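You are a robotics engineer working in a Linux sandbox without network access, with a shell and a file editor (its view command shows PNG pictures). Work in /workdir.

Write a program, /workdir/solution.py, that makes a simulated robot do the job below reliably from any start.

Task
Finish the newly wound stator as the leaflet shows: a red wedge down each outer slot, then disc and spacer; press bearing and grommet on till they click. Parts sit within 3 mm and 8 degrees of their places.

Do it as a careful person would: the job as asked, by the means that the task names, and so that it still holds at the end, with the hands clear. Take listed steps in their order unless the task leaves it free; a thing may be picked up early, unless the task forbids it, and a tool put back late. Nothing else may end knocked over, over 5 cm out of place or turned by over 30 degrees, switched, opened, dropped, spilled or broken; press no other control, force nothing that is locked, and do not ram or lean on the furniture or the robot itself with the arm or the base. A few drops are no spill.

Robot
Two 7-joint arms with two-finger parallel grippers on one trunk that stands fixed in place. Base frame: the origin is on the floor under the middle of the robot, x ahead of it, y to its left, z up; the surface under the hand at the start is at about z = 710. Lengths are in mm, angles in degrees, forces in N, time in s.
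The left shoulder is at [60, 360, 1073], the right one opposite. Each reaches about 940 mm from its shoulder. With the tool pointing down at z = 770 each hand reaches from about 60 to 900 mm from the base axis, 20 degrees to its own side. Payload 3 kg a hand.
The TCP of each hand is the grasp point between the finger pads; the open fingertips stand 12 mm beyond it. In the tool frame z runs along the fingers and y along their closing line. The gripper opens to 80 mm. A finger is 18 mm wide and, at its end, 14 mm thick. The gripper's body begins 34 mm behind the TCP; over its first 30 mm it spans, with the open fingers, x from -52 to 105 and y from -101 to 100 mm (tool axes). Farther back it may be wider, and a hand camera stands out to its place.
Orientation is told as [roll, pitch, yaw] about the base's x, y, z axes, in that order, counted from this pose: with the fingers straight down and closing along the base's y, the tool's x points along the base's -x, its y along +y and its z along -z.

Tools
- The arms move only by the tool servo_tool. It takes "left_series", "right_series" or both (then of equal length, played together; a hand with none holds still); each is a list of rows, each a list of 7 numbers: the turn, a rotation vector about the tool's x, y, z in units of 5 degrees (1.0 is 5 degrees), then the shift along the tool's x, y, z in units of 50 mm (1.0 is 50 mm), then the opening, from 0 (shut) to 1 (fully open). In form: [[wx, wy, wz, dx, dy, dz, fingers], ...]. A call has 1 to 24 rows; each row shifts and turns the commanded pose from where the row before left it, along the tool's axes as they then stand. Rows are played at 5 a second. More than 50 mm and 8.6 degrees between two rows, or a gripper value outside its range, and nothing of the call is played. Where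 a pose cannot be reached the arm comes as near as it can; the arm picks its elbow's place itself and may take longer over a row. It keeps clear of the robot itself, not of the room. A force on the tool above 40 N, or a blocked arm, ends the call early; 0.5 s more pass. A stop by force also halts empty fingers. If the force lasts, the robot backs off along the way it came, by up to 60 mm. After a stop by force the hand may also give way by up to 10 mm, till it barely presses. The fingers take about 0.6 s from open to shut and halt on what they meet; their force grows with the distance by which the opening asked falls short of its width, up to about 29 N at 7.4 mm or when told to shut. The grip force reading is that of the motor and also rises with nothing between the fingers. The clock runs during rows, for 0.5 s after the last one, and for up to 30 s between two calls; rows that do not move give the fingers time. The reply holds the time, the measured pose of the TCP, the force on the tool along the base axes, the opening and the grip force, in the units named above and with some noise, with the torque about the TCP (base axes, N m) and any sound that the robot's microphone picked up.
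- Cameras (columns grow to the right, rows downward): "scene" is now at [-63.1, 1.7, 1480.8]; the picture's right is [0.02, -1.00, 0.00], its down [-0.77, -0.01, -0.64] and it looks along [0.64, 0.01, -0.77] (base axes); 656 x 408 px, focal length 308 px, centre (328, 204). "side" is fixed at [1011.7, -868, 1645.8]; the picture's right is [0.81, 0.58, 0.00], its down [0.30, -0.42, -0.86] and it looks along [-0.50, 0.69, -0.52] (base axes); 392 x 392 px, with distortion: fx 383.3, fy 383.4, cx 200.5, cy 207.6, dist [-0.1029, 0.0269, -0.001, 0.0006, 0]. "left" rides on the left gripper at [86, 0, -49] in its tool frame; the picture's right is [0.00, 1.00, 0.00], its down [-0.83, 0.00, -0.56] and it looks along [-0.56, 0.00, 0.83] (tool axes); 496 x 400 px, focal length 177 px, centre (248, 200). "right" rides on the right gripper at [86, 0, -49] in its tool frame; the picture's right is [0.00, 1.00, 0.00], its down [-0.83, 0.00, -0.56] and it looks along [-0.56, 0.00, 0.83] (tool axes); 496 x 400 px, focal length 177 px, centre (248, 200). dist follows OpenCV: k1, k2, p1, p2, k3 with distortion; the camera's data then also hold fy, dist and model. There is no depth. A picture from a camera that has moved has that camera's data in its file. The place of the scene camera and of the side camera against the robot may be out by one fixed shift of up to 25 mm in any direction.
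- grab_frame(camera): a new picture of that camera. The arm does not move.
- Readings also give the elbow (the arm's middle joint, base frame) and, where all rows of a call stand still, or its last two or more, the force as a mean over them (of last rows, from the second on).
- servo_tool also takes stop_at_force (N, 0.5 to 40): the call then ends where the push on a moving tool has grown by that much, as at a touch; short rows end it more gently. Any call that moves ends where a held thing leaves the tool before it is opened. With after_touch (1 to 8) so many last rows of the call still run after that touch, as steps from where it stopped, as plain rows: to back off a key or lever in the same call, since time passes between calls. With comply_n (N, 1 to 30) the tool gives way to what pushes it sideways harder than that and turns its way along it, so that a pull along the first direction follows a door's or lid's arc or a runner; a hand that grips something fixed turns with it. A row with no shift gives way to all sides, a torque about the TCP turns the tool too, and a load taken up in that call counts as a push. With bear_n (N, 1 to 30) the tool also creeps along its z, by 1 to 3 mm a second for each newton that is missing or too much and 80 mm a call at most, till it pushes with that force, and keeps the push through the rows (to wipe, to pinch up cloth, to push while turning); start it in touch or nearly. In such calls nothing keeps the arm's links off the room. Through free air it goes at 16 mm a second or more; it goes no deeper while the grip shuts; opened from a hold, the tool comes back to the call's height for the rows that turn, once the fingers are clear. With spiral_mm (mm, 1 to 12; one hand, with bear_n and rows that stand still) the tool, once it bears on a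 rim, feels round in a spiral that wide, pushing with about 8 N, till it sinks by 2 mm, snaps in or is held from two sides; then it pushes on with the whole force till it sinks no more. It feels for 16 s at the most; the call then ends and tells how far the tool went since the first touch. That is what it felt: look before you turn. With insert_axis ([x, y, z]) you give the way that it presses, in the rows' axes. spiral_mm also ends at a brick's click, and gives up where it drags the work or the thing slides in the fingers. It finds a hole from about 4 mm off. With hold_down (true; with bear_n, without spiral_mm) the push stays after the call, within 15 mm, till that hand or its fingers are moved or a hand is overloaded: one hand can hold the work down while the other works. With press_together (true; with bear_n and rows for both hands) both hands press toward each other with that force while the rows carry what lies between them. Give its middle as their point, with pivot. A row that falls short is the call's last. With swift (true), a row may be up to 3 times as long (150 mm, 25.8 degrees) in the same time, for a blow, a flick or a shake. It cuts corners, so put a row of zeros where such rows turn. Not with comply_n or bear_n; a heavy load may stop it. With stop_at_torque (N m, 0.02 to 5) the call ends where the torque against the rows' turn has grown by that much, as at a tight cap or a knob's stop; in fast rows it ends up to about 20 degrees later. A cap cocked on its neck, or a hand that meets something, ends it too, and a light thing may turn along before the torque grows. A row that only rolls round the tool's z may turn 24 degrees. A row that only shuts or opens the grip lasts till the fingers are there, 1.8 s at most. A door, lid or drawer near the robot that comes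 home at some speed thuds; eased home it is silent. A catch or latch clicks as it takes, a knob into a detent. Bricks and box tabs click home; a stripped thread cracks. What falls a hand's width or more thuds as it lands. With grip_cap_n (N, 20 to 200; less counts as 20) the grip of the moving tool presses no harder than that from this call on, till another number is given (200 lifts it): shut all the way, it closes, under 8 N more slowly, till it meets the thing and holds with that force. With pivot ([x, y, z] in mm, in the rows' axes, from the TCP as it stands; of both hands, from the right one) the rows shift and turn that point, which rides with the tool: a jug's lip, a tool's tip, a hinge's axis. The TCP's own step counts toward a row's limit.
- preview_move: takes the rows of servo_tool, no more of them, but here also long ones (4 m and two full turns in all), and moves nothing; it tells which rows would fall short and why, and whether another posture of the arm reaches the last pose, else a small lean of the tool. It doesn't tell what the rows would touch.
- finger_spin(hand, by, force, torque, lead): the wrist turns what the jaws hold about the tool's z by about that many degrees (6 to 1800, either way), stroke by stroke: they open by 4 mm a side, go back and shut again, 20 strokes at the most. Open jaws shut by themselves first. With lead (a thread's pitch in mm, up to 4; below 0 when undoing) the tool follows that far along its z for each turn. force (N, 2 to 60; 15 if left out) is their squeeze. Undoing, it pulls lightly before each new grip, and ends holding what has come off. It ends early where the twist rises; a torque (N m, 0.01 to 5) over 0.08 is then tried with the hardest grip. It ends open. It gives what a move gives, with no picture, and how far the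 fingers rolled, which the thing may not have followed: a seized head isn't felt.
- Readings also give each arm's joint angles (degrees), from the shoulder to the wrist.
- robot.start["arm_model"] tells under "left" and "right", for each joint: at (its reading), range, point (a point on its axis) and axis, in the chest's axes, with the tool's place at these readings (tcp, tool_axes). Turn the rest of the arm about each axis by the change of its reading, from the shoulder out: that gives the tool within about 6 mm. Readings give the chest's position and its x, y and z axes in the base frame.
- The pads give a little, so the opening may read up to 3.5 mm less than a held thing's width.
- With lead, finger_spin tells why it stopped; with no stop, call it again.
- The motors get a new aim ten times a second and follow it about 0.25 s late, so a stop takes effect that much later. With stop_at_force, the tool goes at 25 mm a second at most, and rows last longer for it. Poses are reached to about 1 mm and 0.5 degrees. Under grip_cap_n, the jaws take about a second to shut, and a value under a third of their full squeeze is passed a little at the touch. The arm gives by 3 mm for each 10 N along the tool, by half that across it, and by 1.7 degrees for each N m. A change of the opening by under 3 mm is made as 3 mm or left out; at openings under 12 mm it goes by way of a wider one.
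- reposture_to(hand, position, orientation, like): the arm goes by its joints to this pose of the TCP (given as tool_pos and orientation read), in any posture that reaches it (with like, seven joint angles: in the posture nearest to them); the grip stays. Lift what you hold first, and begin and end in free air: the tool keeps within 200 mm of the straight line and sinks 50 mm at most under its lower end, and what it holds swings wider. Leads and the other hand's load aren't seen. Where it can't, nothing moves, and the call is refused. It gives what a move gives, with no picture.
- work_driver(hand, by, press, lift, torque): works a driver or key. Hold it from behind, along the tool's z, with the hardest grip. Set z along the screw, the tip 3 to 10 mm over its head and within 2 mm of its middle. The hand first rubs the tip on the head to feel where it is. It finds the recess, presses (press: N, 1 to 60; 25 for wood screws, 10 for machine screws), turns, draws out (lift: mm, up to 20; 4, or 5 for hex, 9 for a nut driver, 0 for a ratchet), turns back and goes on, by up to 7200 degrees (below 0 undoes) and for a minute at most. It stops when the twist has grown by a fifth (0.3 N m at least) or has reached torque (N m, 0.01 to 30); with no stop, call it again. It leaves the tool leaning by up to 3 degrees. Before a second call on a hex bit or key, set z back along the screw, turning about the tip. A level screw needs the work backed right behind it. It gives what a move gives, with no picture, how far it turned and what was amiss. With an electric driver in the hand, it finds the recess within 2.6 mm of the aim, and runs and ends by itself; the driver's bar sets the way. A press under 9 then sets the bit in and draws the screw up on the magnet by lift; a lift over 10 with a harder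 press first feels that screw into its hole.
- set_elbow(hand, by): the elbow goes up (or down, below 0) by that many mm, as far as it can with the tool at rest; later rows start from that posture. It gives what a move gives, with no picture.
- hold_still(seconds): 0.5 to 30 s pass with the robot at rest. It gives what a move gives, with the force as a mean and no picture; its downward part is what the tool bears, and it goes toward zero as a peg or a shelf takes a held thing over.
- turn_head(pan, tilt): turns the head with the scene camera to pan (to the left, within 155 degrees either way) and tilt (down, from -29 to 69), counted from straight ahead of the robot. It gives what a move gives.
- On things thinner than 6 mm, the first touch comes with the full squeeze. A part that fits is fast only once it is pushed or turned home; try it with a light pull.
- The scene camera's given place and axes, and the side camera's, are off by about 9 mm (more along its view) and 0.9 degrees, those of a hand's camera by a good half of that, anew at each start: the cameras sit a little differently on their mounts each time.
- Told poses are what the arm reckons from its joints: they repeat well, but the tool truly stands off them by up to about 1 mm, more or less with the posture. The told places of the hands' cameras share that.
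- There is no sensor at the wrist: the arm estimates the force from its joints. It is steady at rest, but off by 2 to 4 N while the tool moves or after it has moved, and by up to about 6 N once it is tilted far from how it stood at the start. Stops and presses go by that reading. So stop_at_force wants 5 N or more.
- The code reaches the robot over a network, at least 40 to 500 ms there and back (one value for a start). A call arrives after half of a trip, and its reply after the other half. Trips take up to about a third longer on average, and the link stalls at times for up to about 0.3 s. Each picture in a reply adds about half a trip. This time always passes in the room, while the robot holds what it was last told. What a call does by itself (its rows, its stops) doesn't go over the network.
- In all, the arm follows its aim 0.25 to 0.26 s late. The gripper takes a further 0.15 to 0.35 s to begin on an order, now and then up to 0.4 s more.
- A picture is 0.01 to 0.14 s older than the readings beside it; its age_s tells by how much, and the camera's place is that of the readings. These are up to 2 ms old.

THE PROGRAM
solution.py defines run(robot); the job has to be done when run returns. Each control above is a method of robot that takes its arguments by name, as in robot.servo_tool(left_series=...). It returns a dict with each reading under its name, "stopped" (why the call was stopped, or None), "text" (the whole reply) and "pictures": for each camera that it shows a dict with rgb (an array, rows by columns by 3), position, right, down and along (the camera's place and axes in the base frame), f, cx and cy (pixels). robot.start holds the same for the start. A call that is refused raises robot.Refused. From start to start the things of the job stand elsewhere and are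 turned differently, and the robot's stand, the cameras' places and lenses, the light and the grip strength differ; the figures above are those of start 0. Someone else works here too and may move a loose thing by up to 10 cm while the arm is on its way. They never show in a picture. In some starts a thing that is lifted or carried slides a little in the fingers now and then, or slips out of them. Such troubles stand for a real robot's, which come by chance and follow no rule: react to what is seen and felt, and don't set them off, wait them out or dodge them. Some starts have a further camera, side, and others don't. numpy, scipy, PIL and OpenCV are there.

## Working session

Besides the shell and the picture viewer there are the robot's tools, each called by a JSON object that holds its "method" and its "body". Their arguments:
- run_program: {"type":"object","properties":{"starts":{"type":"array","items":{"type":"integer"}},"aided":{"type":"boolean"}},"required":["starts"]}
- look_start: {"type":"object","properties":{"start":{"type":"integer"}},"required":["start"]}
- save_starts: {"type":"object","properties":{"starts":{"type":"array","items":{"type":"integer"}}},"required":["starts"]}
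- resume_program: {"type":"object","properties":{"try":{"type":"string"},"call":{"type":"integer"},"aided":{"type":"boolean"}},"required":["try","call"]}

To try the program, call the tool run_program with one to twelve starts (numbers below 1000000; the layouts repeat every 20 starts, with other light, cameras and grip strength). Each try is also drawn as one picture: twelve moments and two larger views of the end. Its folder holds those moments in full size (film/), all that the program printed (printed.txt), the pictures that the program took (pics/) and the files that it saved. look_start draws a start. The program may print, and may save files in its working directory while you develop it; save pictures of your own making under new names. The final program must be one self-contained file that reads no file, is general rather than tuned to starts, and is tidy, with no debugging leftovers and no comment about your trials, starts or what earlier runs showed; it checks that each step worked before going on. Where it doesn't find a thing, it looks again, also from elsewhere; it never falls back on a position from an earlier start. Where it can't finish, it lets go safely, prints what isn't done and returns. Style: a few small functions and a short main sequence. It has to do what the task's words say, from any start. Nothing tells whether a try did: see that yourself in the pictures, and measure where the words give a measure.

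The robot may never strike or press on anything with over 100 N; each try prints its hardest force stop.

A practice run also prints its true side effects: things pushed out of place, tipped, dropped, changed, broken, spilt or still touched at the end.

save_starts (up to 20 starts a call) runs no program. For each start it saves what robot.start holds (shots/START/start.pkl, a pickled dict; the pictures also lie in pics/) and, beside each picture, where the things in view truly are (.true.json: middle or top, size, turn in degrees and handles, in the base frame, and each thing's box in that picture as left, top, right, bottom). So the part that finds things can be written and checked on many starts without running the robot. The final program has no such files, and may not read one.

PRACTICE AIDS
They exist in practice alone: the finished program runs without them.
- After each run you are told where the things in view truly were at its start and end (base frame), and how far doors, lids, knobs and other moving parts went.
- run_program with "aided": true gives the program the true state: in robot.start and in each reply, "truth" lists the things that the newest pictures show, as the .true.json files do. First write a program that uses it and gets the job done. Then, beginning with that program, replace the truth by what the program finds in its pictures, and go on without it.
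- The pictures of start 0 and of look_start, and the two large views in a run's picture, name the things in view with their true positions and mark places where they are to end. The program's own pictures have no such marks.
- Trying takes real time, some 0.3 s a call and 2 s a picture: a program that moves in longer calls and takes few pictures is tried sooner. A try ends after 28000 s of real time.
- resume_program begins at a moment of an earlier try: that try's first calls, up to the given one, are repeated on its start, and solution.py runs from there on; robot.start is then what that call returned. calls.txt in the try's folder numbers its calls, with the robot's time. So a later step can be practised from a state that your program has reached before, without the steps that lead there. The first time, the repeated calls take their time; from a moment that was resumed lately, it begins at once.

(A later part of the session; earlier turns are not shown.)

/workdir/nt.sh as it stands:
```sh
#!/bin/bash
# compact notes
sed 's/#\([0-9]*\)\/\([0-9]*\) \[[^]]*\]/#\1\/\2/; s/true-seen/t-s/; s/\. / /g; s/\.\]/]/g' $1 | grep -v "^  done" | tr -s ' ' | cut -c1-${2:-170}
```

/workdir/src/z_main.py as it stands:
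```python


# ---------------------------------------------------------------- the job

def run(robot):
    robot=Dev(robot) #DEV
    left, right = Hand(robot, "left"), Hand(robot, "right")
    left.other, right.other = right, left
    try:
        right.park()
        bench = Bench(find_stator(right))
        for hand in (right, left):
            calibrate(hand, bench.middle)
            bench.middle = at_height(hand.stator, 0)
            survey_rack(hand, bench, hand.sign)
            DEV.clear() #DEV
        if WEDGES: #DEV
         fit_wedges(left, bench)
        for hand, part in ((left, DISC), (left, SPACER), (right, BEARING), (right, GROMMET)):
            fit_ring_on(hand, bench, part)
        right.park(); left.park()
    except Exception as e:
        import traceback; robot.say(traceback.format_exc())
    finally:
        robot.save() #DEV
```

{"method": "run_program", "body": {"starts": [6,19,3], "aided": true}}

```text
start 6: the program ran to its end; ended at 395 s after 206 calls; force stops 0; side effects: none; picture: runs/020_start6/film.png
truly, at the start (base frame, mm): long red wedge middle [513.0, -170.0, 735.0], turned -90.0 degrees; long red wedge middle [513.0, 166.0, 735.0], turned -90.0 degrees; long red wedge middle [513.0, 134.0, 735.0], turned -90.0 degrees; long red wedge middle [513.0, 102.0, 735.0], turned -90.0 degrees; long red wedge middle [513.0, 70.0, 735.0], turned -90.0 degrees; green insulating disc middle [597.0, 195.0, 731.0], turned -90.0 degrees; brass spacer middle [563.0, 97.0, 723.0], turned 82.0 degrees; orange sealed bearing middle [569.0, -217.0, 723.0], turned -131.0 degrees; black grommet middle [680.0, -257.0, 717.0], turned 45.0 degrees; wedge and bearing board middle [565.0, -250.0, 720.0], turned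 -90.0 degrees; newly wound stator middle [565.0, -50.0, 781.0], turned -90.0 degrees; wedging block middle [565.0, -50.0, 730.0], turned -90.0 degrees; stator leaflet middle [756.0, 2.0, 844.0], turned -90.0 degrees; wedge and disc board middle [565.0, 150.0, 720.0], turned -90.0 degrees; copper wire middle [680.0, 433.0, 718.0]
truly, at the end (base frame, mm): long red wedge middle [513.0, -171.0, 735.0], turned -90.0 degrees; long red wedge middle [513.0, -203.0, 735.0], turned -90.0 degrees; long red wedge middle [513.0, -235.0, 735.0], turned -90.0 degrees; long red wedge middle [513.0, 134.0, 735.0], turned -90.0 degrees; long red wedge middle [513.0, -267.0, 735.0], turned -90.0 degrees; long red wedge middle [513.0, 102.0, 735.0], turned -90.0 degrees; long red wedge middle [513.0, -299.0, 735.0], turned -90.0 degrees; long red wedge middle [513.0, 70.0, 735.0], turned -90.0 degrees; long red wedge middle [513.0, -331.0, 735.0], turned -90.0 degrees; green insulating disc middle [566.0, -50.0, 773.0], turned -77.0 degrees; brass spacer middle [566.0, -50.0, 783.0], turned 51.0 degrees; orange sealed bearing middle [566.0, -50.0, 794.0], turned -99.0 degrees; black grommet middle [566.0, -50.0, 835.0], turned 71.0 degrees; copper wire middle [680.0, 433.0, 718.0]; wedge and bearing board middle [565.0, -251.0, 720.0], turned -90.0 degrees; wire spool middle [400.0, 894.0, 785.0], turned -90.0 degrees
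truly, parts that move: red side cutters handle turns from 0 (shut) to 38 (open) degrees: -0 at the start, -0 to -0 on the way, -0 at the end

start 19: the program ran to its end; ended at 546 s after 274 calls; force stops 0; side effects: none; picture: runs/020_start19/film.png
truly, at the start (base frame, mm): long red wedge middle [500.0, -119.0, 735.0], turned -86.0 degrees; long red wedge middle [502.0, -151.0, 735.0], turned -86.0 degrees; long red wedge middle [504.0, -183.0, 735.0], turned -86.0 degrees; long red wedge middle [503.0, 181.0, 735.0], turned -91.0 degrees; long red wedge middle [507.0, -214.0, 735.0], turned -86.0 degrees; long red wedge middle [502.0, 149.0, 735.0], turned -91.0 degrees; long red wedge middle [509.0, -246.0, 735.0], turned -86.0 degrees; long red wedge middle [502.0, 117.0, 735.0], turned -91.0 degrees; long red wedge middle [511.0, -278.0, 735.0], turned -86.0 degrees; green insulating disc middle [589.0, 240.0, 731.0], turned -91.0 degrees; brass spacer middle [586.0, 145.0, 723.0], turned -91.0 degrees; orange sealed bearing middle [641.0, -202.0, 722.0], turned 161.0 degrees; black grommet middle [596.0, -100.0, 725.0], turned 2.0 degrees; wedge and disc board middle [556.0, 195.0, 720.0], turned -91.0 degrees; newly wound stator middle [565.0, 0.0, 781.0], turned -90.0 degrees; stator leaflet middle [756.0, 52.0, 844.0], turned -90.0 degrees
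truly, at the end (base frame, mm): long red wedge middle [505.0, 277.0, 735.0], turned -91.0 degrees; long red wedge middle [500.0, -119.0, 735.0], turned -86.0 degrees; long red wedge middle [505.0, 245.0, 735.0], turned -91.0 degrees; long red wedge middle [502.0, -151.0, 735.0], turned -86.0 degrees; long red wedge middle [504.0, 213.0, 735.0], turned -91.0 degrees; long red wedge middle [504.0, -183.0, 735.0], turned -86.0 degrees; long red wedge middle [503.0, 181.0, 735.0], turned -91.0 degrees; long red wedge middle [507.0, -214.0, 735.0], turned -86.0 degrees; long red wedge middle [502.0, 149.0, 735.0], turned -91.0 degrees; long red wedge middle [509.0, -246.0, 735.0], turned -86.0 degrees; long red wedge middle [502.0, 117.0, 735.0], turned -91.0 degrees; long red wedge middle [511.0, -278.0, 735.0], turned -86.0 degrees; green insulating disc middle [562.0, 2.0, 773.0], turned -86.0 degrees; brass spacer middle [562.0, 4.0, 789.0], turned -125.0 degrees; orange sealed bearing middle [641.0, -202.0, 722.0], turned 161.0 degrees; black grommet middle [596.0, -100.0, 725.0], turned 2.0 degrees

start 3: the program ran to its end; ended at 315 s after 183 calls; force stops 0; side effects: none; picture: runs/020_start3/film.png
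truly, at the start (base frame, mm): long red wedge middle [463.0, -20.0, 735.0], turned -90.0 degrees; long red wedge middle [463.0, -52.0, 735.0], turned -90.0 degrees; long red wedge middle [463.0, -84.0, 735.0], turned -90.0 degrees; long red wedge middle [463.0, -116.0, 735.0], turned -90.0 degrees; long red wedge middle [458.0, 251.0, 735.0], turned -88.0 degrees; long red wedge middle [463.0, -148.0, 735.0], turned -90.0 degrees; long red wedge middle [459.0, 219.0, 735.0], turned -88.0 degrees; long red wedge middle [463.0, -180.0, 735.0], turned -90.0 degrees; green insulating disc middle [539.0, 347.0, 731.0], turned -88.0 degrees; brass spacer middle [537.0, 229.0, 723.0], turned -3.0 degrees; orange sealed bearing middle [423.0, -192.0, 720.0], turned -174.0 degrees; black grommet middle [423.0, -135.0, 721.0], turned -76.0 degrees; wedge and disc board middle [509.0, 301.0, 720.0], turned -88.0 degrees; wedge and bearing board middle [515.0, -100.0, 720.0], turned -90.0 degrees; newly wound stator middle [515.0, 100.0, 781.0], turned -90.0 degrees; stator leaflet middle [706.0, 152.0, 844.0], turned -90.0 degrees
truly, at the end (base frame, mm): long red wedge middle [463.0, -20.0, 735.0], turned -90.0 degrees; long red wedge middle [463.0, -52.0, 735.0], turned -90.0 degrees; long red wedge middle [463.0, -84.0, 735.0], turned -90.0 degrees; long red wedge middle [463.0, -116.0, 735.0], turned -90.0 degrees; long red wedge middle [458.0, 251.0, 735.0], turned -88.0 degrees; long red wedge middle [463.0, -148.0, 735.0], turned -90.0 degrees; long red wedge middle [459.0, 219.0, 735.0], turned -88.0 degrees; green insulating disc middle [513.0, 100.0, 773.0], turned -89.0 degrees; brass spacer middle [512.0, 100.0, 789.0], turned 57.0 degrees; orange sealed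 bearing middle [423.0, -192.0, 720.0], turned -174.0 degrees; black grommet middle [423.0, -135.0, 721.0], turned -76.0 degrees; newly wound stator middle [513.0, 100.0, 781.0], turned -90.0 degrees; wedging block middle [513.0, 100.0, 730.0], turned -90.0 degrees; stator leaflet middle [706.0, 152.0, 844.0], turned -90.0 degrees; wedge and bearing board middle [515.0, -100.0, 720.0], turned -90.0 degrees; wedge and disc board middle [509.0, 301.0, 720.0], turned -88.0 degrees
```

```bash
cd /workdir; for s in 6 19 3; do echo "=== $s"; ./nt.sh runs/020_start$s/notes.txt 200 | grep -v "^ survey\|^ grip\|^ down\|^ *File\|^ *~\|^left\|^right\|Traceback" | cut -c1-150 | head -42; done
```

```text
=== 6
 inspect disc #54/23 t-s [-1.2 0.2 0.9] tilt 0 score 0.67 [ 0.1 -0 10 ] [0.0, 0.0, 0.0]
 held [-0.8 0 -0.1] #60/24 t-s [-2.1 -0.9 0.1] tilt 0 score 0.18 [ 0.6 -0.4 57 ] 25.5 [566.8 -49.3 767.5 0 0 -0 ] face 87
 lowered #65/25 t-s [-1.3 -0.4 0.2] tilt 1 [ 0.5 -1.3 787.8] 25.5 err [ 0.4 -1.5] settle 1
 seat #71/27 t-s [ 0.3 0.3 -0.2] tilt 14 ['-0.02', '0.20', '-0.09'] 0.15
 recentre -90 [564.9 -50.9 793.6] 18.3
 seat #83/29 t-s [-0.3 -0.5 -0.2] tilt 0 ['0.35', '-0.03', '-0.08'] 0.15
 inspect spacer #93/34 t-s [-0.9 0 0.1] tilt 0 score 0.77 [-0.3 -0 10 ] [0.2, -0.1, 39.9]
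 held [ 0.9 0.3 -0.8] #102/35 t-s [-0.2 0.6 0 ] tilt 1 score 0.45 [-2.1 -2.5 56.9] 27.7 [567 -50.8 767.6 0 0 -0 ] face 85
 lowered #107/36 t-s [-0.6 -0.4 -0.2] tilt 1 [ 1.6 0.1 788.2] 27.7 err [1.5 0.3] settle 1
 seat #113/38 t-s [-1.5 -0.5 1 ] tilt 0 ['0.37', '0.36', '-0.02'] 0.24
 inspect bearing #125/43 t-s [-0.3 -0.7 0.6] tilt 0 score 0.70 [-0.1 -0.7 10 ] [0.1, -0.2, -24.9]
 held [1.8 0.6 0.1] #131/44 t-s [ 0.3 -0.1 1.3] tilt 1 score 0.61 [ 0.8 -1.7 57 ] 33.9 [566 -50.1 768.2 0 0 0.1] face 86
 lowered #136/45 t-s [0.4 0.1 0.9] tilt 1 [ 1.6 1 836.6] 33.9 err [1.6 0.7] settle 2
 spiral #138/46 t-s [-0.2 0.5 2.1] tilt 3 [ 0.2 -0.4 790.4] 33.9 
 press touch [0.4 0.5 1.7]
 bear 14 [0.8 0.6 1.5] [-4.9, 0.6, 14.9]
 bear 22 [0.8 0.6 1.3] [-7.4, -0.7, 21.6]
#145 ['heard: snap']
 bear 30 [0.7 0.5 0.5] [-9.8, -4.7, 29.1]
 inspect grommet #156/51 t-s [ 0.3 -0.4 -0.5] tilt 180 score 0.60 [ -0 -0.1 -10 ] [0.1, -0.1, 30.1]
 handover #168/52 t-s [-0.2 -0.6 -0.1] tilt 90 [0.7 0.5 0.4] 14.1 13.2 [2.3, -2.4, -0.4]
 laid [419.8 100.4 719.6]
 inspect grommet #182/55 t-s [-1.8 0.6 0.3] tilt 0 score 0.71 [-0.4 0.3 10 ] [0.1, 0.2, 0.1]
 held [ 2.5 1 -1.6] #190/56 t-s [-1.3 0.8 0.7] tilt 1 score -0.10 [-0.2 -0.1 57 ] 13.2 [567.3 -50.8 767.5 0 0 0.1] face 87
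 lowered #196/57 t-s [-1.5 0.2 0.7] tilt 2 [ 1.3 1.6 837.8] 21.6 err [1.2 1.3] settle 3
 spiral #198/58 t-s [-0.9 -0 0.9] tilt 6 [ 0.7 0.8 829.6] 21.6 
 press touch [ 0.1 -0.4 1.2]
#203 ['heard: snap']
 bear 14 [0.6 0.2 0 ] [-3.7, 3.7, 15.2]
=== 19
 inspect disc #54/23 t-s [0.5 0 0 ] tilt 0 score 0.69 [ 0.1 -0.1 10 ] [-0.3, 0.1, 0.3]
 held [ 0.4 -0.1 -0.6] #61/24 t-s [-0.7 -0.5 0.6] tilt 1 score 0.23 [-0.8 -0.6 57 ] 25.7 [565.3 0.8 767.6 0 0 -0.1] face 88
 lowered #66/25 t-s [-0.4 -0.3 -0.3] tilt 1 [ 1.2 -1.5 788.3] 25.7 err [ 1.1 -1 ] settle 1
 seat #72/27 t-s [ 0.3 -1.2 -0.6] tilt 18 ['0.05', '0.27', '-0.16'] 0.15
 recentre -90 [564 0.5 794.3] 17.7
 seat #83/29 t-s [ 0.9 -0.4 -1.6] tilt 18 ['0.01', '0.29', '-0.09'] 0.15
 recentre 0 [565.7 0 796.3] 14.9
 seat #97/31 t-s [-0.2 -0.3 -0.1] tilt 0 ['0.36', '0.07', '-0.32'] 0.14
 inspect spacer #107/36 t-s [-0.3 0.1 0.2] tilt 0 score 0.80 [-0.3 0 10 ] [0.1, 0.0, 35.0]
 held [ 0.1 0.3 -0.4] #113/37 t-s [-0.2 -0.3 0.9] tilt 0 score 0.50 [-1.5 -0.2 57 ] 27.3 [565.1 0.4 767.5 0 0 -0 ] face 88
 lowered #118/38 t-s [-0.2 -0.5 0.6] tilt 0 [ -0.9 1 788.4] 27.3 err [-1.2 1 ] settle 1
 seat #124/40 t-s [-0 -0.2 -0.6] tilt 19 ['0.33', '0.40', '-0.04'] 0.24
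 recentre -90 [566.2 0.9 793.4] 18.6
 seat #135/42 t-s [ 0.1 -0.9 -0.6] tilt 19 ['0.30', '0.40', '-0.07'] 0.24
 recentre 0 [565.7 -0 794.4] 18.0
 seat #146/44 t-s [-0.3 -0.3 0.8] tilt 20 ['0.16', '0.32', '-0.02'] 0.20
 recentre -90 [565 -0.6 796.2] 17.7
 seat #158/46 t-s [-0.2 -0.5 -0.2] tilt 19 ['0.27', '0.45', '-0.04'] 0.25
 recentre 0 [565.6 0.4 794.6] 18.0
 seat #168/48 t-s [-0.3 -0.4 0.5] tilt 20 ['0.23', '0.31', '-0.06'] 0.21
 recentre -90 [564 -0.2 795.5] 18.0
 seat #179/50 t-s [-1.1 0.8 2.1] tilt 19 ['0.30', '0.40', '0.01'] 0.24
 recentre 0 [566.4 1 794.4] 18.3
 seat #192/52 t-s [-0.6 0.2 0.4] tilt 19 ['0.23', '0.29', '-0.10'] 0.11
 fit_ring_on(hand, bench, part)
 hand, held = fetch(hand, bench, part, guesses)
 raise Unfinished(f"the {part.name} was not found, or could not be picked up")
<run_path>.Unfinished: the spacer was not found, or could not be picked up

=== 3
 inspect disc #54/23 t-s [-0.9 0 -1.3] tilt 0 score 0.77 [ 0 0.1 10 ] [0.2, 0.1, 0.1]
 held [-0.4 0.2 -0.3] #62/24 t-s [-0.3 0.3 -0.9] tilt 0 score 0.24 [-1.2 1.9 57 ] 25.6 [515.5 99.8 768.6 0 0 0.1] face 87
 lowered #69/25 t-s [-0.5 -0.4 -1.7] tilt 0 [ 0 1.5 789.7] 25.6 err [-0.5 1.4] settle 3
 seat #75/27 t-s [-0 0.5 -0.9] tilt 0 ['0.25', '0.00', '-0.03'] 0.14
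 inspect spacer #85/32 t-s [-0.8 0.5 0.3] tilt 0 score 0.74 [-0.4 0.1 10 ] [-0.3, -0.2, -55.2]
 held [ 1.1 0.1 -0 ] #91/33 t-s [-0.7 0.1 0.2] tilt 0 score 0.37 [-1.6 -1.1 57 ] 27.5 [515.3 99.6 768.5 0 0 0.1] face 86
 lowered #96/34 t-s [-0.2 0.1 -0.5] tilt 1 [ -1 -0.8 788.5] 27.5 err [-1.1 -1.1] settle 1
 seat #102/36 t-s [-0.2 0.2 -1.1] tilt 18 ['0.28', '0.37', '0.13'] 0.26
 recentre -90 [516.5 99.6 794.8] 18.2
 seat #113/38 t-s [ 0.1 0.4 -1.8] tilt 20 ['0.34', '0.43', '0.07'] 0.30
 recentre 0 [515.7 99.6 793.5] 27.2
 seat #127/40 t-s [-0.1 0.3 -1.2] tilt 20 ['0.28', '0.43', '0.10'] 0.29
 recentre -90 [515.9 99.7 794.2] 18.2
 seat #142/42 t-s [-0.8 0.4 -1.1] tilt 20 ['0.27', '0.42', '0.14'] 0.29
 recentre 0 [515.3 99.6 793.1] 27.5
 seat #152/44 t-s [ 0 0.5 -1.9] tilt 20 ['0.24', '0.40', '0.12'] 0.29
 recentre -90 [515.6 99.2 793.7] 18.2
 seat #164/46 t-s [ 0.2 0.6 -2.1] tilt 20 ['0.26', '0.43', '0.09'] 0.30
 recentre 0 [515.6 99.4 792.9] 27.5
 seat #177/48 t-s [-0.6 0.4 -0.4] tilt 20 ['0.29', '0.44', '0.10'] 0.29
 recentre -90 [515.5 99.8 793.1] 18.9
 fit_ring_on(hand, bench, part)
 if (seat_loose_ring if part in (DISC, SPACER) else press_ring)(hand, part):
 raise Unfinished(f"the {part.name} does not slide down")
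<run_path>.Unfinished: the spacer does not slide down
```

```bash
cd /workdir; cat build.sh; wc -l *.py exp/*.py | tail -60; cat a_head.py b_view.py
```

```text
#!/bin/bash
# build.sh dev [extra.py] | final
if [ "$1" = dev ]; then cat src/[a-z]_*.py dev_tail.py $2 > solution.py; else cat src/[a-z]_*.py | grep -v '#DEV' | cat -s > /tmp/s.py; python tidy.py /tmp/s.py solution.py; fi
python -m py_compile solution.py
    25 dev_tail.py
    67 devlib.py
    25 dv.py
    75 fit0.py
    26 fit1.py
    23 geo.py
    20 ik.py
    19 mont.py
    15 plot.py
  1204 solution.py
    12 summ.py
    10 t1.py
     6 t10.py
    14 t11.py
    13 t12.py
    20 t13.py
    13 t14.py
     8 t15.py
    21 t16.py
    10 t2.py
    13 t3.py
    12 t4.py
    12 t5.py
    17 t6.py
    13 t7.py
     8 t8.py
    12 t9.py
    21 v1.py
    24 v2.py
     2 exp/all.py
    22 exp/e10.py
    28 exp/e11.py
    27 exp/e2.py
    22 exp/e3.py
    22 exp/e4.py
    18 exp/e5.py
    28 exp/e6.py
    18 exp/e7.py
    22 exp/e8.py
    14 exp/e9.py
     4 exp/nowedge.py
    28 exp/x1.py
    63 exp/x2.py
  2076 totalcat: a_head.py: No such file or directory
cat: b_view.py: No such file or directory
```

```bash
cd /workdir; cat r_rings.py z_main.py m_hand.py exp/all.py exp/nowedge.py
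```

```text
WEDGES=True
def ERR(p): return 0
WEDGES=False
_r=np.random.default_rng()
def ERR(part):
    e=(1.5 if part in (DISC,SPACER) else 1.8)*heading(_r.uniform(0,360)); DEV.append(('err',e[:2])); return ecat: r_rings.py: No such file or directory
cat: z_main.py: No such file or directory
cat: m_hand.py: No such file or directory
```

```bash
cd /workdir/src; wc -l *; cat a_head.py b_view.py c_stator.py d_parts.py e_find.py
```

```text
   54 a_head.py
   69 b_view.py
   97 c_stator.py
  123 d_parts.py
   48 e_find.py
  116 f_wedge.py
   46 g_room.py
  121 m_hand.py
   69 n_setup.py
  147 p_fetch.py
  145 q_wedges.py
  115 r_rings.py
   25 z_main.py
 1175 total
"""Finish a wound stator: twelve wedges, disc, spacer, bearing and grommet.

Lengths are in mm and angles in degrees, in the robot's base frame.
"""
from collections import namedtuple
from itertools import chain

import cv2
import numpy as np
from scipy.ndimage import gaussian_filter1d, map_coordinates
from scipy.optimize import least_squares
from scipy.spatial import ConvexHull
from scipy.spatial.transform import Rotation
from scipy.special import expit

DEV = [] #DEV
UP = np.array([0.0, 0.0, 1.0])
TABLE, BOARD, RACK, BLOCK = 710.0, 718.0, 730.0, 750.0   # heights of the tops
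FACE, SHOULDER, SHAFT_END = 768.0, 788.0, 838.0          # heights on the stator


# ---------------------------------------------------------------- geometry

def heading(angle):
    """Level unit vector(s) at the given angle(s) from the x axis."""
    a = np.radians(angle)
    return np.stack([np.cos(a), np.sin(a), 0 * a], -1)


def turn(vector):
    """Rotation matrix of a rotation vector in degrees."""
    return Rotation.from_rotvec(np.radians(vector)).as_matrix()


def turn_vector(matrix):
    return np.degrees(Rotation.from_matrix(matrix).as_rotvec())


def tool_axes(yaw=0.0, pitch=0.0, roll=0.0):
    """Tool axes (as columns) for an orientation as the robot tells it."""
    return Rotation.from_euler("xyz", [roll, pitch, yaw], degrees=True).as_matrix() @ np.diag([-1.0, 1.0, -1.0])


def at_height(point, z):
    return np.array([point[0], point[1], z], float)


def level_distance(a, b):
    return np.linalg.norm((np.asarray(a) - b)[..., :2], axis=-1)


def unit(v):
    return v / np.maximum(np.linalg.norm(v, axis=-1, keepdims=True), 1e-9)


# ---------------------------------------------------------------- pictures

class View:
    """A hand camera's picture. tool: the hand's position and axes; mount: the camera's shift and turn on the hand."""

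    def __init__(self, picture, tool, mount):
        self.picture, self.tool, self.rgb = picture, tool, picture["rgb"]
        self.origin, self.axes = tool[0] + tool[1] @ mount[:3], tool[1] @ turn(mount[3:])
        self.f, self.centre = picture["f"], np.array([picture["cx"], picture["cy"]])

    def mounted(self, mount):
        return View(self.picture, self.tool, mount)

    def project(self, points):
        local = (points - self.origin) @ self.axes
        return self.centre + self.f * local[..., :2] / np.maximum(local[..., 2:], 1.0)

    def shows(self, points, margin=4):
        pixel = self.project(points)
        return ((pixel > margin) & (pixel < np.array(self.rgb.shape[1::-1]) - margin)).all(-1)

    def shows_clear(self, points):
        """In the picture, and short of the rows that the fingers reach."""
        pos, axes = self.tool
        return self.shows(points) & (self.project(points)[..., 1] < self.project(pos + axes @ [9, 0, 13])[1] - 2)

    def on_level(self, pixel, z):
        """The point at height z that a pixel looks at."""
        ray = self.axes @ np.r_[(pixel - self.centre) / self.f, 1.0]
        return self.origin + ray * (z - self.origin[2]) / ray[2]

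    def sample(self, image, points):
        return sample(image, self.project(points))


def sample(image, pixels):
    """Bilinear values of an image at pixel positions."""
    if image.ndim == 3:
        return np.stack([sample(image[..., c], pixels) for c in range(image.shape[2])], -1)
    return map_coordinates(image, [pixels[..., 1] - 0.5, pixels[..., 0] - 0.5], output=np.float32, order=1, mode="nearest")


def level_grid(centre, half_x, half_y, step):
    """Points of a level rectangle round a centre, as an array of rows (x) and columns (y)."""
    x, y = np.mgrid[-int(half_x / step):int(half_x / step) + 1, -int(half_y / step):int(half_y / step) + 1]
    return centre + step * np.stack([x, y, 0 * x], -1)


def profiles(view, image, points, tangents, outwards, reach):
    """Image profiles across model edges: offsets (px), profiles, the edges' pixels and their normals."""
    pixel = view.project(points)
    along = unit(view.project(points + 0.1 * tangents) - pixel)
    normal = along[:, ::-1] * [1, -1]
    normal *= np.sign(np.sum(normal * (view.project(points + 0.1 * outwards) - pixel), 1) + 1e-9)[:, None]
    offsets = np.arange(-reach - 2, reach + 2.01, 0.25)
    line = pixel[:, None] + offsets[:, None] * normal[:, None]
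    values = np.mean([sample(image, line + s * along[:, None]) for s in (-0.7, 0.0, 0.7)], 0)
    return offsets, values, pixel, normal


def peaks(offsets, response):
    """Sub-pixel place and height of each row's maximum; the height is 0 where it lies at an end."""
    offsets, response = offsets[7:-7], response[:, 7:-7]
    i, row = np.argmax(response[:, 1:-1], 1) + 1, np.arange(len(response))
    before, top, after = response[row, i - 1], response[row, i], response[row, i + 1]
    shift = np.clip(0.5 * (before - after) / np.minimum(before - 2 * top + after, -1e-6), -1, 1)
    return offsets[i] + 0.25 * shift, np.where((top >= before) & (top >= after), top, 0)


# ---------------------------------------------------------------- seeing the stator

def face_pattern():
    """Marks on the stator's face: points, directions from dark to bright, and which are thin slits."""
    marks = []
    for k in range(6):
        marks += [(20.5 * heading(60 * k - 18.0) + 4.1 * heading(a), heading(a), False) for a in np.arange(0.0, 360, 30)]
        marks += [(27.0 * heading(60 * k + 12.0) + 1.3 * heading(a), heading(a), False) for a in np.arange(0.0, 360, 60)]
    for a in np.arange(0.0, 360, 15):
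        marks += [(66 * heading(a + b), -heading(a + b), False) for b in (3.75, 7.5, 11.25)]
        marks += [(r * heading(a), heading(a + 90), True) for r in ((64.9,) if a % 30 else (52.0, 62.5, 64.5))]
    return tuple(np.array(column) for column in zip(*marks))


MARKS, MARK_NORMALS, SLITS = face_pattern()


def face_points(pose):
    """The marks for a stator pose: centre of the face, then its turn as a rotation vector."""
    return pose[:3] + MARKS @ turn(pose[3:6]).T


def find_marks(view, pose, reach, covered):
    """Where the marks show in a picture: (which were found, their pixels, their normals)."""
    points, normals = face_points(pose), MARK_NORMALS @ turn(pose[3:6]).T
    offsets, values, pixel, normal = profiles(view, view.rgb.min(2), points, np.cross(normals, UP), normals, reach)
    edge = 4 * gaussian_filter1d(values, 2.4, axis=1, order=1)
    slit = 16 * gaussian_filter1d(values, 3.0, axis=1, order=2)
    offset, strength = peaks(offsets, np.where(SLITS[:, None], slit, edge))
    found = (strength > 0.1 * values.max(1) + 1) & view.shows(points) & (level_distance(points, pose[:3]) > covered)
    rise = (view.origin - points) / (view.origin - points)[:, 2:]
    for height in np.arange(0, 72, 3):
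        radius = level_distance(points + height * rise, pose[:3])
        found &= radius > (11.5 if height < 20 else 9)                             # behind the shaft
        if 0 < height <= 6:
            found &= (np.abs(radius - 57.2) > 3.2) & (np.abs(radius - 42.5) > 6.5)  # behind the windings
    return found, pixel + offset[:, None] * normal, normal


def mark_errors(view, pose, marks, bloom):
    """Pixel errors of found marks; bright steel looks wider by `bloom` pixels."""
    found, pixel, normal = marks
    return (np.sum((view.project(face_points(pose)) - pixel) * normal, 1) - bloom * ~SLITS)[found]


def fit_face(view, pose, slack, reaches=(3, 2, 1.5), covered=0.0):
    """Refine a stator pose, each number within about its slack. Gives pose, marks and the count that fit."""
    x = np.zeros(7)
    for reach in reaches:
        marks = find_marks(view, pose + x[:6], reach, covered)
        x = least_squares(lambda x: np.r_[mark_errors(view, pose + x[:6], marks, x[6]), 0.25 * x / np.r_[slack, 0.3]],
                          x, loss="soft_l1", f_scale=reach / 12).x
    return pose + x[:6], marks, int(np.sum(np.abs(mark_errors(view, pose + x[:6], marks, x[6])) < 0.4))


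def spot_face(view, near, half, step):
    """Rough stator pose from its bright rings within `half` of a point, and how well it matches."""
    grid = level_grid(at_height(near, FACE), half + 70, half + 70, step)
    seen = view.sample(view.rgb.min(2), grid) * view.shows(grid)
    pattern = level_grid(np.zeros(3), 70, 70, step)
    best = (-1.0, None)
    for scale in np.arange(0.9, 1.11, 0.02):
        r = np.linalg.norm(pattern, axis=-1) / scale
        steel = np.where(r < 10, 0.4, (r < 35) | (np.abs(r - 51.5) < 2.5) | (np.abs(r - 63) < 3)).astype(np.float32)
        match = cv2.matchTemplate(seen, cv2.GaussianBlur(steel, (0, 0), 1), cv2.TM_CCOEFF_NORMED)
        _, score, _, (col, row) = cv2.minMaxLoc(match)
        if score > best[0]:
            best = score, view.origin + (grid[row + len(r) // 2, col + len(r) // 2] - view.origin) / scale
    score, centre = best
    yaws = np.arange(-30.0, 30, 1)
    holes = centre + 20.5 * heading(yaws[:, None] + np.arange(-18.0, 340, 60))
    darkness = gaussian_filter1d(view.sample(view.rgb.min(2), holes).sum(1), 4, mode="wrap")
    return np.r_[centre, 0, 0, yaws[np.argmin(darkness)]], score


def solve_mount(views, mount, near):
    """How the camera really sits, and the stator's pose, from pictures of its face at several turns of the hand."""
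    sights = []
    for view in views:
        pose, marks, count = fit_face(view, spot_face(view, near, 30, 0.8)[0], [9, 9, 9, 1, 1, 4], (4, 3, 2, 1.5, 1.5))
        if count > 80:
            sights.append((view, marks, pose))
    if len(sights) < len(views) - 1:
        return None

    def errors(x):
        """x: the mount, the face's middle and turn, the bloom, and how far each told pose is out."""
        slips = x[11:].reshape(-1, 3)
        return np.concatenate([mark_errors(view.mounted(x[:6]), np.r_[x[6:9] + slip, 0, 0, x[9]], marks, x[10])
                               for (view, marks, _), slip in zip(sights, slips)] + [x[8:9] - FACE, 2 * x[11:]])

    rough = np.median([pose for _, _, pose in sights], 0)
    start = np.r_[mount, rough[:2], FACE, rough[5], np.zeros(1 + 3 * len(sights))]
    fit = least_squares(errors, start, loss="soft_l1", f_scale=0.3, ftol=1e-5)
    return (fit.x[:6], np.r_[fit.x[6:9], 0, 0, fit.x[9]]) if np.median(np.abs(fit.fun)) < 0.6 else None


# ---------------------------------------------------------------- seeing the round parts

def greenness(rgb):
    r, g, b = np.moveaxis(rgb, -1, 0)
    return (g - np.maximum(r, b)) / (g + 15)


def yellowness(rgb):
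    r, g, b = np.moveaxis(rgb, -1, 0)
    return (1.5 * g - 0.5 * r - b) / (r + 15)


def redness(rgb):
    """About 0.6 on a wedge, 0.3 on the bearing's seal, and 0 or less on wood and copper."""
    r, g, b = np.moveaxis(rgb, -1, 0)
    return (r - g - 2 * np.abs(g - b)) / (r + 15)


def orangeness(rgb):
    r, g, b = np.moveaxis(rgb, -1, 0)
    return (r - g - 0.7 * np.abs(g - b)) / (r + 15)


def blackness(rgb):
    return -0.5 * np.log(rgb.max(-1) + 8)


# grip: width where it is held; overlap: how far down its side the fingers reach; seat: height of its middle when fitted
# circles: (radius, height over the middle, side of the part from which it shows whole)
# band: radius and height of a circle on which the colour measure is at least `pale`
Part = namedtuple("Part", "name radius height grip overlap seat circles colour band pale")
DISC = Part("disc", 28.0, 10.0, 27.0, 4.0, 773.0, [(13.5, 5, 1), (10.7, 5, 1), (28, -4, 0), (10.7, -5, -1)],
            greenness, (21, -3), 0.06)
SPACER = Part("spacer", 14.5, 10.0, 29.0, 4.0, 783.0, [(r, 5 * s, s) for r in (14.4, 10.7) for s in (1, -1)],
              yellowness, (12.6, 5), 0.12)
BEARING = Part("bearing", 17.5, 11.0, 35.0, 10.0, 794.0, [(r, 5.4 * s, s) for r in (17.2, 14.8, 10.9, 7.9) for s in (1, -1)],
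               orangeness, (12.8, 5), 0.17)
GROMMET = Part("grommet", 11.5, 15.0, 23.0, 6.5, 835.0, [(10, 7.5, 1), (4, 7.5, 1), (11.5, -7.5, -1), (7.9, -7.5, -1)],
               blackness, (5, 0), -2.4)
WEDGE = Part("wedge", 17.0, 2.0, 8.0, 3.5, 767.0, [], redness, (2, 1), 0.2)

# axis: where the part's upper side faces; along: the way a wedge's length runs
Place = namedtuple("Place", "centre axis score along", defaults=[np.zeros(3)])


def lies_level(place):
    return abs(place.axis[2]) > np.cos(np.radians(8))


def cross_axes(axis):
    """Two unit vectors square to an axis and to each other."""
    first = unit(np.cross(axis, [0.31, 0.95, 0.0]) + 1e-6)
    return first, np.cross(axis, first)


def edge_tensor(view):
    """Products of the colour gradients at each pixel, on a logarithmic brightness scale."""
    if not hasattr(view, "tensor"):
        smooth = np.log(cv2.GaussianBlur(view.rgb.astype(np.float32), (0, 0), 0.7) + 12)
        du, dv = (cv2.Scharr(smooth, -1, *order) / 32 for order in ((1, 0), (0, 1)))
        view.tensor = np.stack([(du * du).mean(2), (du * dv).mean(2), (dv * dv).mean(2)], -1)
    return view.tensor


def outline_edges(view, part, centres, axes):
    """For many poses at once, along the part's outline: the picture's gradient energy across it and along it,
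    each point's weight, and the way the outline runs in the picture."""
    centres, axes = centres[:, None], axes[:, None]
    first, second = cross_axes(axes)
    angle = np.linspace(0, 2 * np.pi, 32, endpoint=False)[:, None]
    out, tangent = np.cos(angle) * first + np.sin(angle) * second, np.cos(angle) * second - np.sin(angle) * first
    points, tangents, weights = [], [], []
    for radius, height, side in part.circles:
        circle = centres + radius * out + height * axes
        sight = view.origin - circle
        whole = side * np.sum(sight * axes, -1) >= 0
        near_half = (np.sum(sight * out, -1) > 0) & (radius > 0.85 * part.radius)
        points.append(circle), tangents.append(tangent), weights.append(whole | near_half)
    flank = unit(np.cross(axes, view.origin - centres))
    steps = np.linspace(-0.4, 0.4, 4)[:, None] * part.height
    for side in (-1, 1):
        points.append(centres + side * flank * part.grip / 2 + steps * axes), tangents.append(axes + 0 * steps)
        weights.append(0 * points[-1][..., 0] + np.linalg.norm(np.cross(axes, unit(view.origin - centres)), axis=-1))
    points, tangents, weights = (np.concatenate(c, 1) for c in (points, tangents, weights))
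    pixel = view.project(points)
    u, v = np.moveaxis(unit(view.project(points + 0.1 * tangents) - pixel), -1, 0)
    uu, uv, vv = np.moveaxis(sample(edge_tensor(view), pixel), -1, 0) * view.shows(points)
    across, along = uu * v * v - 2 * uv * u * v + vv * u * u, uu * u * u + 2 * uv * u * v + vv * v * v
    return np.abs(across), np.abs(along), weights, np.arctan2(v, u)


def sharpness(view, part, centres, axes):
    """Peaks where the outline lies on the picture's edges."""
    across, along, weights, _ = outline_edges(view, part, centres, axes)
    return np.average((across + 1e-5) ** 0.25 - (along + 1e-5) ** 0.25, 1, weights)


def likeness(view, part, centre, axis):
    """Near 1 where edges, however faint, follow the outline in every direction that it takes."""
    across, along, weights, direction = outline_edges(view, part, centre[None], axis[None])
    follows = (across - 3 * along) / (across + 3 * along + 3e-4)
    shares = [weights * np.cos(direction - a) ** 8 for a in np.radians([0, 30, 60, 90, 120, 150])]
    return np.mean(np.sort([np.sum(share * follows) / (share.sum() + 1) for share in shares])[:4])


def fit_part(views, part, centre, axis, spread, lean, count=240, rounds=14):
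    """The best pose near a guess, by a shrinking random search; spread is in mm per axis, lean in degrees."""
    random = np.random.default_rng(0)
    tilts = np.array(cross_axes(axis))
    spread = np.r_[np.ones(3) * spread, np.radians([lean, lean])]
    mean, cover = np.zeros(5), np.diag(spread ** 2)
    for _ in range(rounds):
        x = np.vstack([mean, random.multivariate_normal(mean, cover, count)])
        centres, axes = centre + x[:, :3], unit(axis + x[:, 3:] @ tilts)
        score = np.mean([sharpness(view, part, centres, axes) for view in views], 0)
        score -= 0.002 * np.sum((x / spread) ** 2, 1)
        best = x[np.argsort(-score)[:count // 10]]
        cover = 0.2 * cover + 0.8 * (best - mean).T @ (best - mean) / len(best)
        mean = best.mean(0)
    centre, axis = centre + mean[:3], unit(axis + mean[3:] @ tilts)
    return Place(centre, axis, np.mean([likeness(view, part, centre, axis) for view in views]))



def own_colour(views, part, place):
    """The part's colour measure on the circle where it should show its own colour."""
    first, second = cross_axes(place.axis)
    angle = np.linspace(0, 2 * np.pi, 24, endpoint=False)[:, None]
    radius, height = part.band
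    points = place.centre + height * place.axis + radius * (np.cos(angle) * first + np.sin(angle) * second)
    return np.median([part.colour(view.sample(view.rgb, points)) for view in views])


def fit_ring(views, part, guess, quick=False):
    """The pose of a ring that lies near the guess, whichever way up."""
    def best_of(axes):
        return max((fit_part(views, part, guess, axis, 4, 9, count=120, rounds=8) for axis in axes), key=lambda p: p.score)

    axes = [UP] + [unit(2 * UP + heading(a)) for a in range(0, 0 if quick else 360, 90)]
    place = best_of(axes + [-axis for axis in axes if part in (DISC, GROMMET)])
    if not quick:
        if place.score < 0.3:
            place = max(place, best_of(heading(np.arange(0, 360, 30))), key=lambda p: p.score)
        place = fit_part(views, part, place.centre, place.axis, 2, 5)
    if part in (SPACER, BEARING) and place.axis[2] < 0:
        place = place._replace(axis=-place.axis)
    return place if own_colour(views, part, place) > part.pale else place._replace(score=0.0)


def colour_contrast(view, part, grid):
    """How much more of the part's colour each grid point has on a ring round it than on most sides farther out."""
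    colour = part.colour(view.sample(view.rgb, grid))
    offset = level_grid(np.zeros(3), part.radius + 12, part.radius + 12, 1.5)
    r = np.linalg.norm(offset, axis=-1)
    band = np.abs(r - part.band[0]) < (5 if part is GROMMET else 2)
    sides = [(np.abs(r - part.radius - 8) < 3) & (offset @ heading(a) > 0.85 * r) for a in range(0, 360, 60)]
    inner, *outer = (cv2.filter2D(colour, -1, mask / mask.sum()) for mask in [band] + sides)
    return np.sqrt(np.maximum(inner - np.sort(outer, 0)[-2], 0)) * view.shows(grid, 12)


def colour_spots(views, part, near, allowed):
    """The places round a point where the views agree best on a spot of the part's colour."""
    floors = (TABLE, TABLE + 4, BOARD, BOARD + 8, RACK, BLOCK, FACE + 5)
    grids = np.array([level_grid(at_height(near, z + part.height / 2 + part.band[1]), 170, 190, 1.5) for z in floors])
    contrast = np.array([np.mean([colour_contrast(view, part, grid) for view in views], 0) * allowed(grid, z)
                         for grid, z in zip(grids, floors)])
    best = contrast.max(0)
    tops = np.argwhere((best >= cv2.dilate(best, np.ones((17, 17)))) & (best > 0.1))
    tops = sorted(map(tuple, tops), key=lambda i: -best[i])[:14]
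    return [grids[np.argmax(contrast[:, i, j]), i, j] - part.band[1] * UP for i, j in tops]
```

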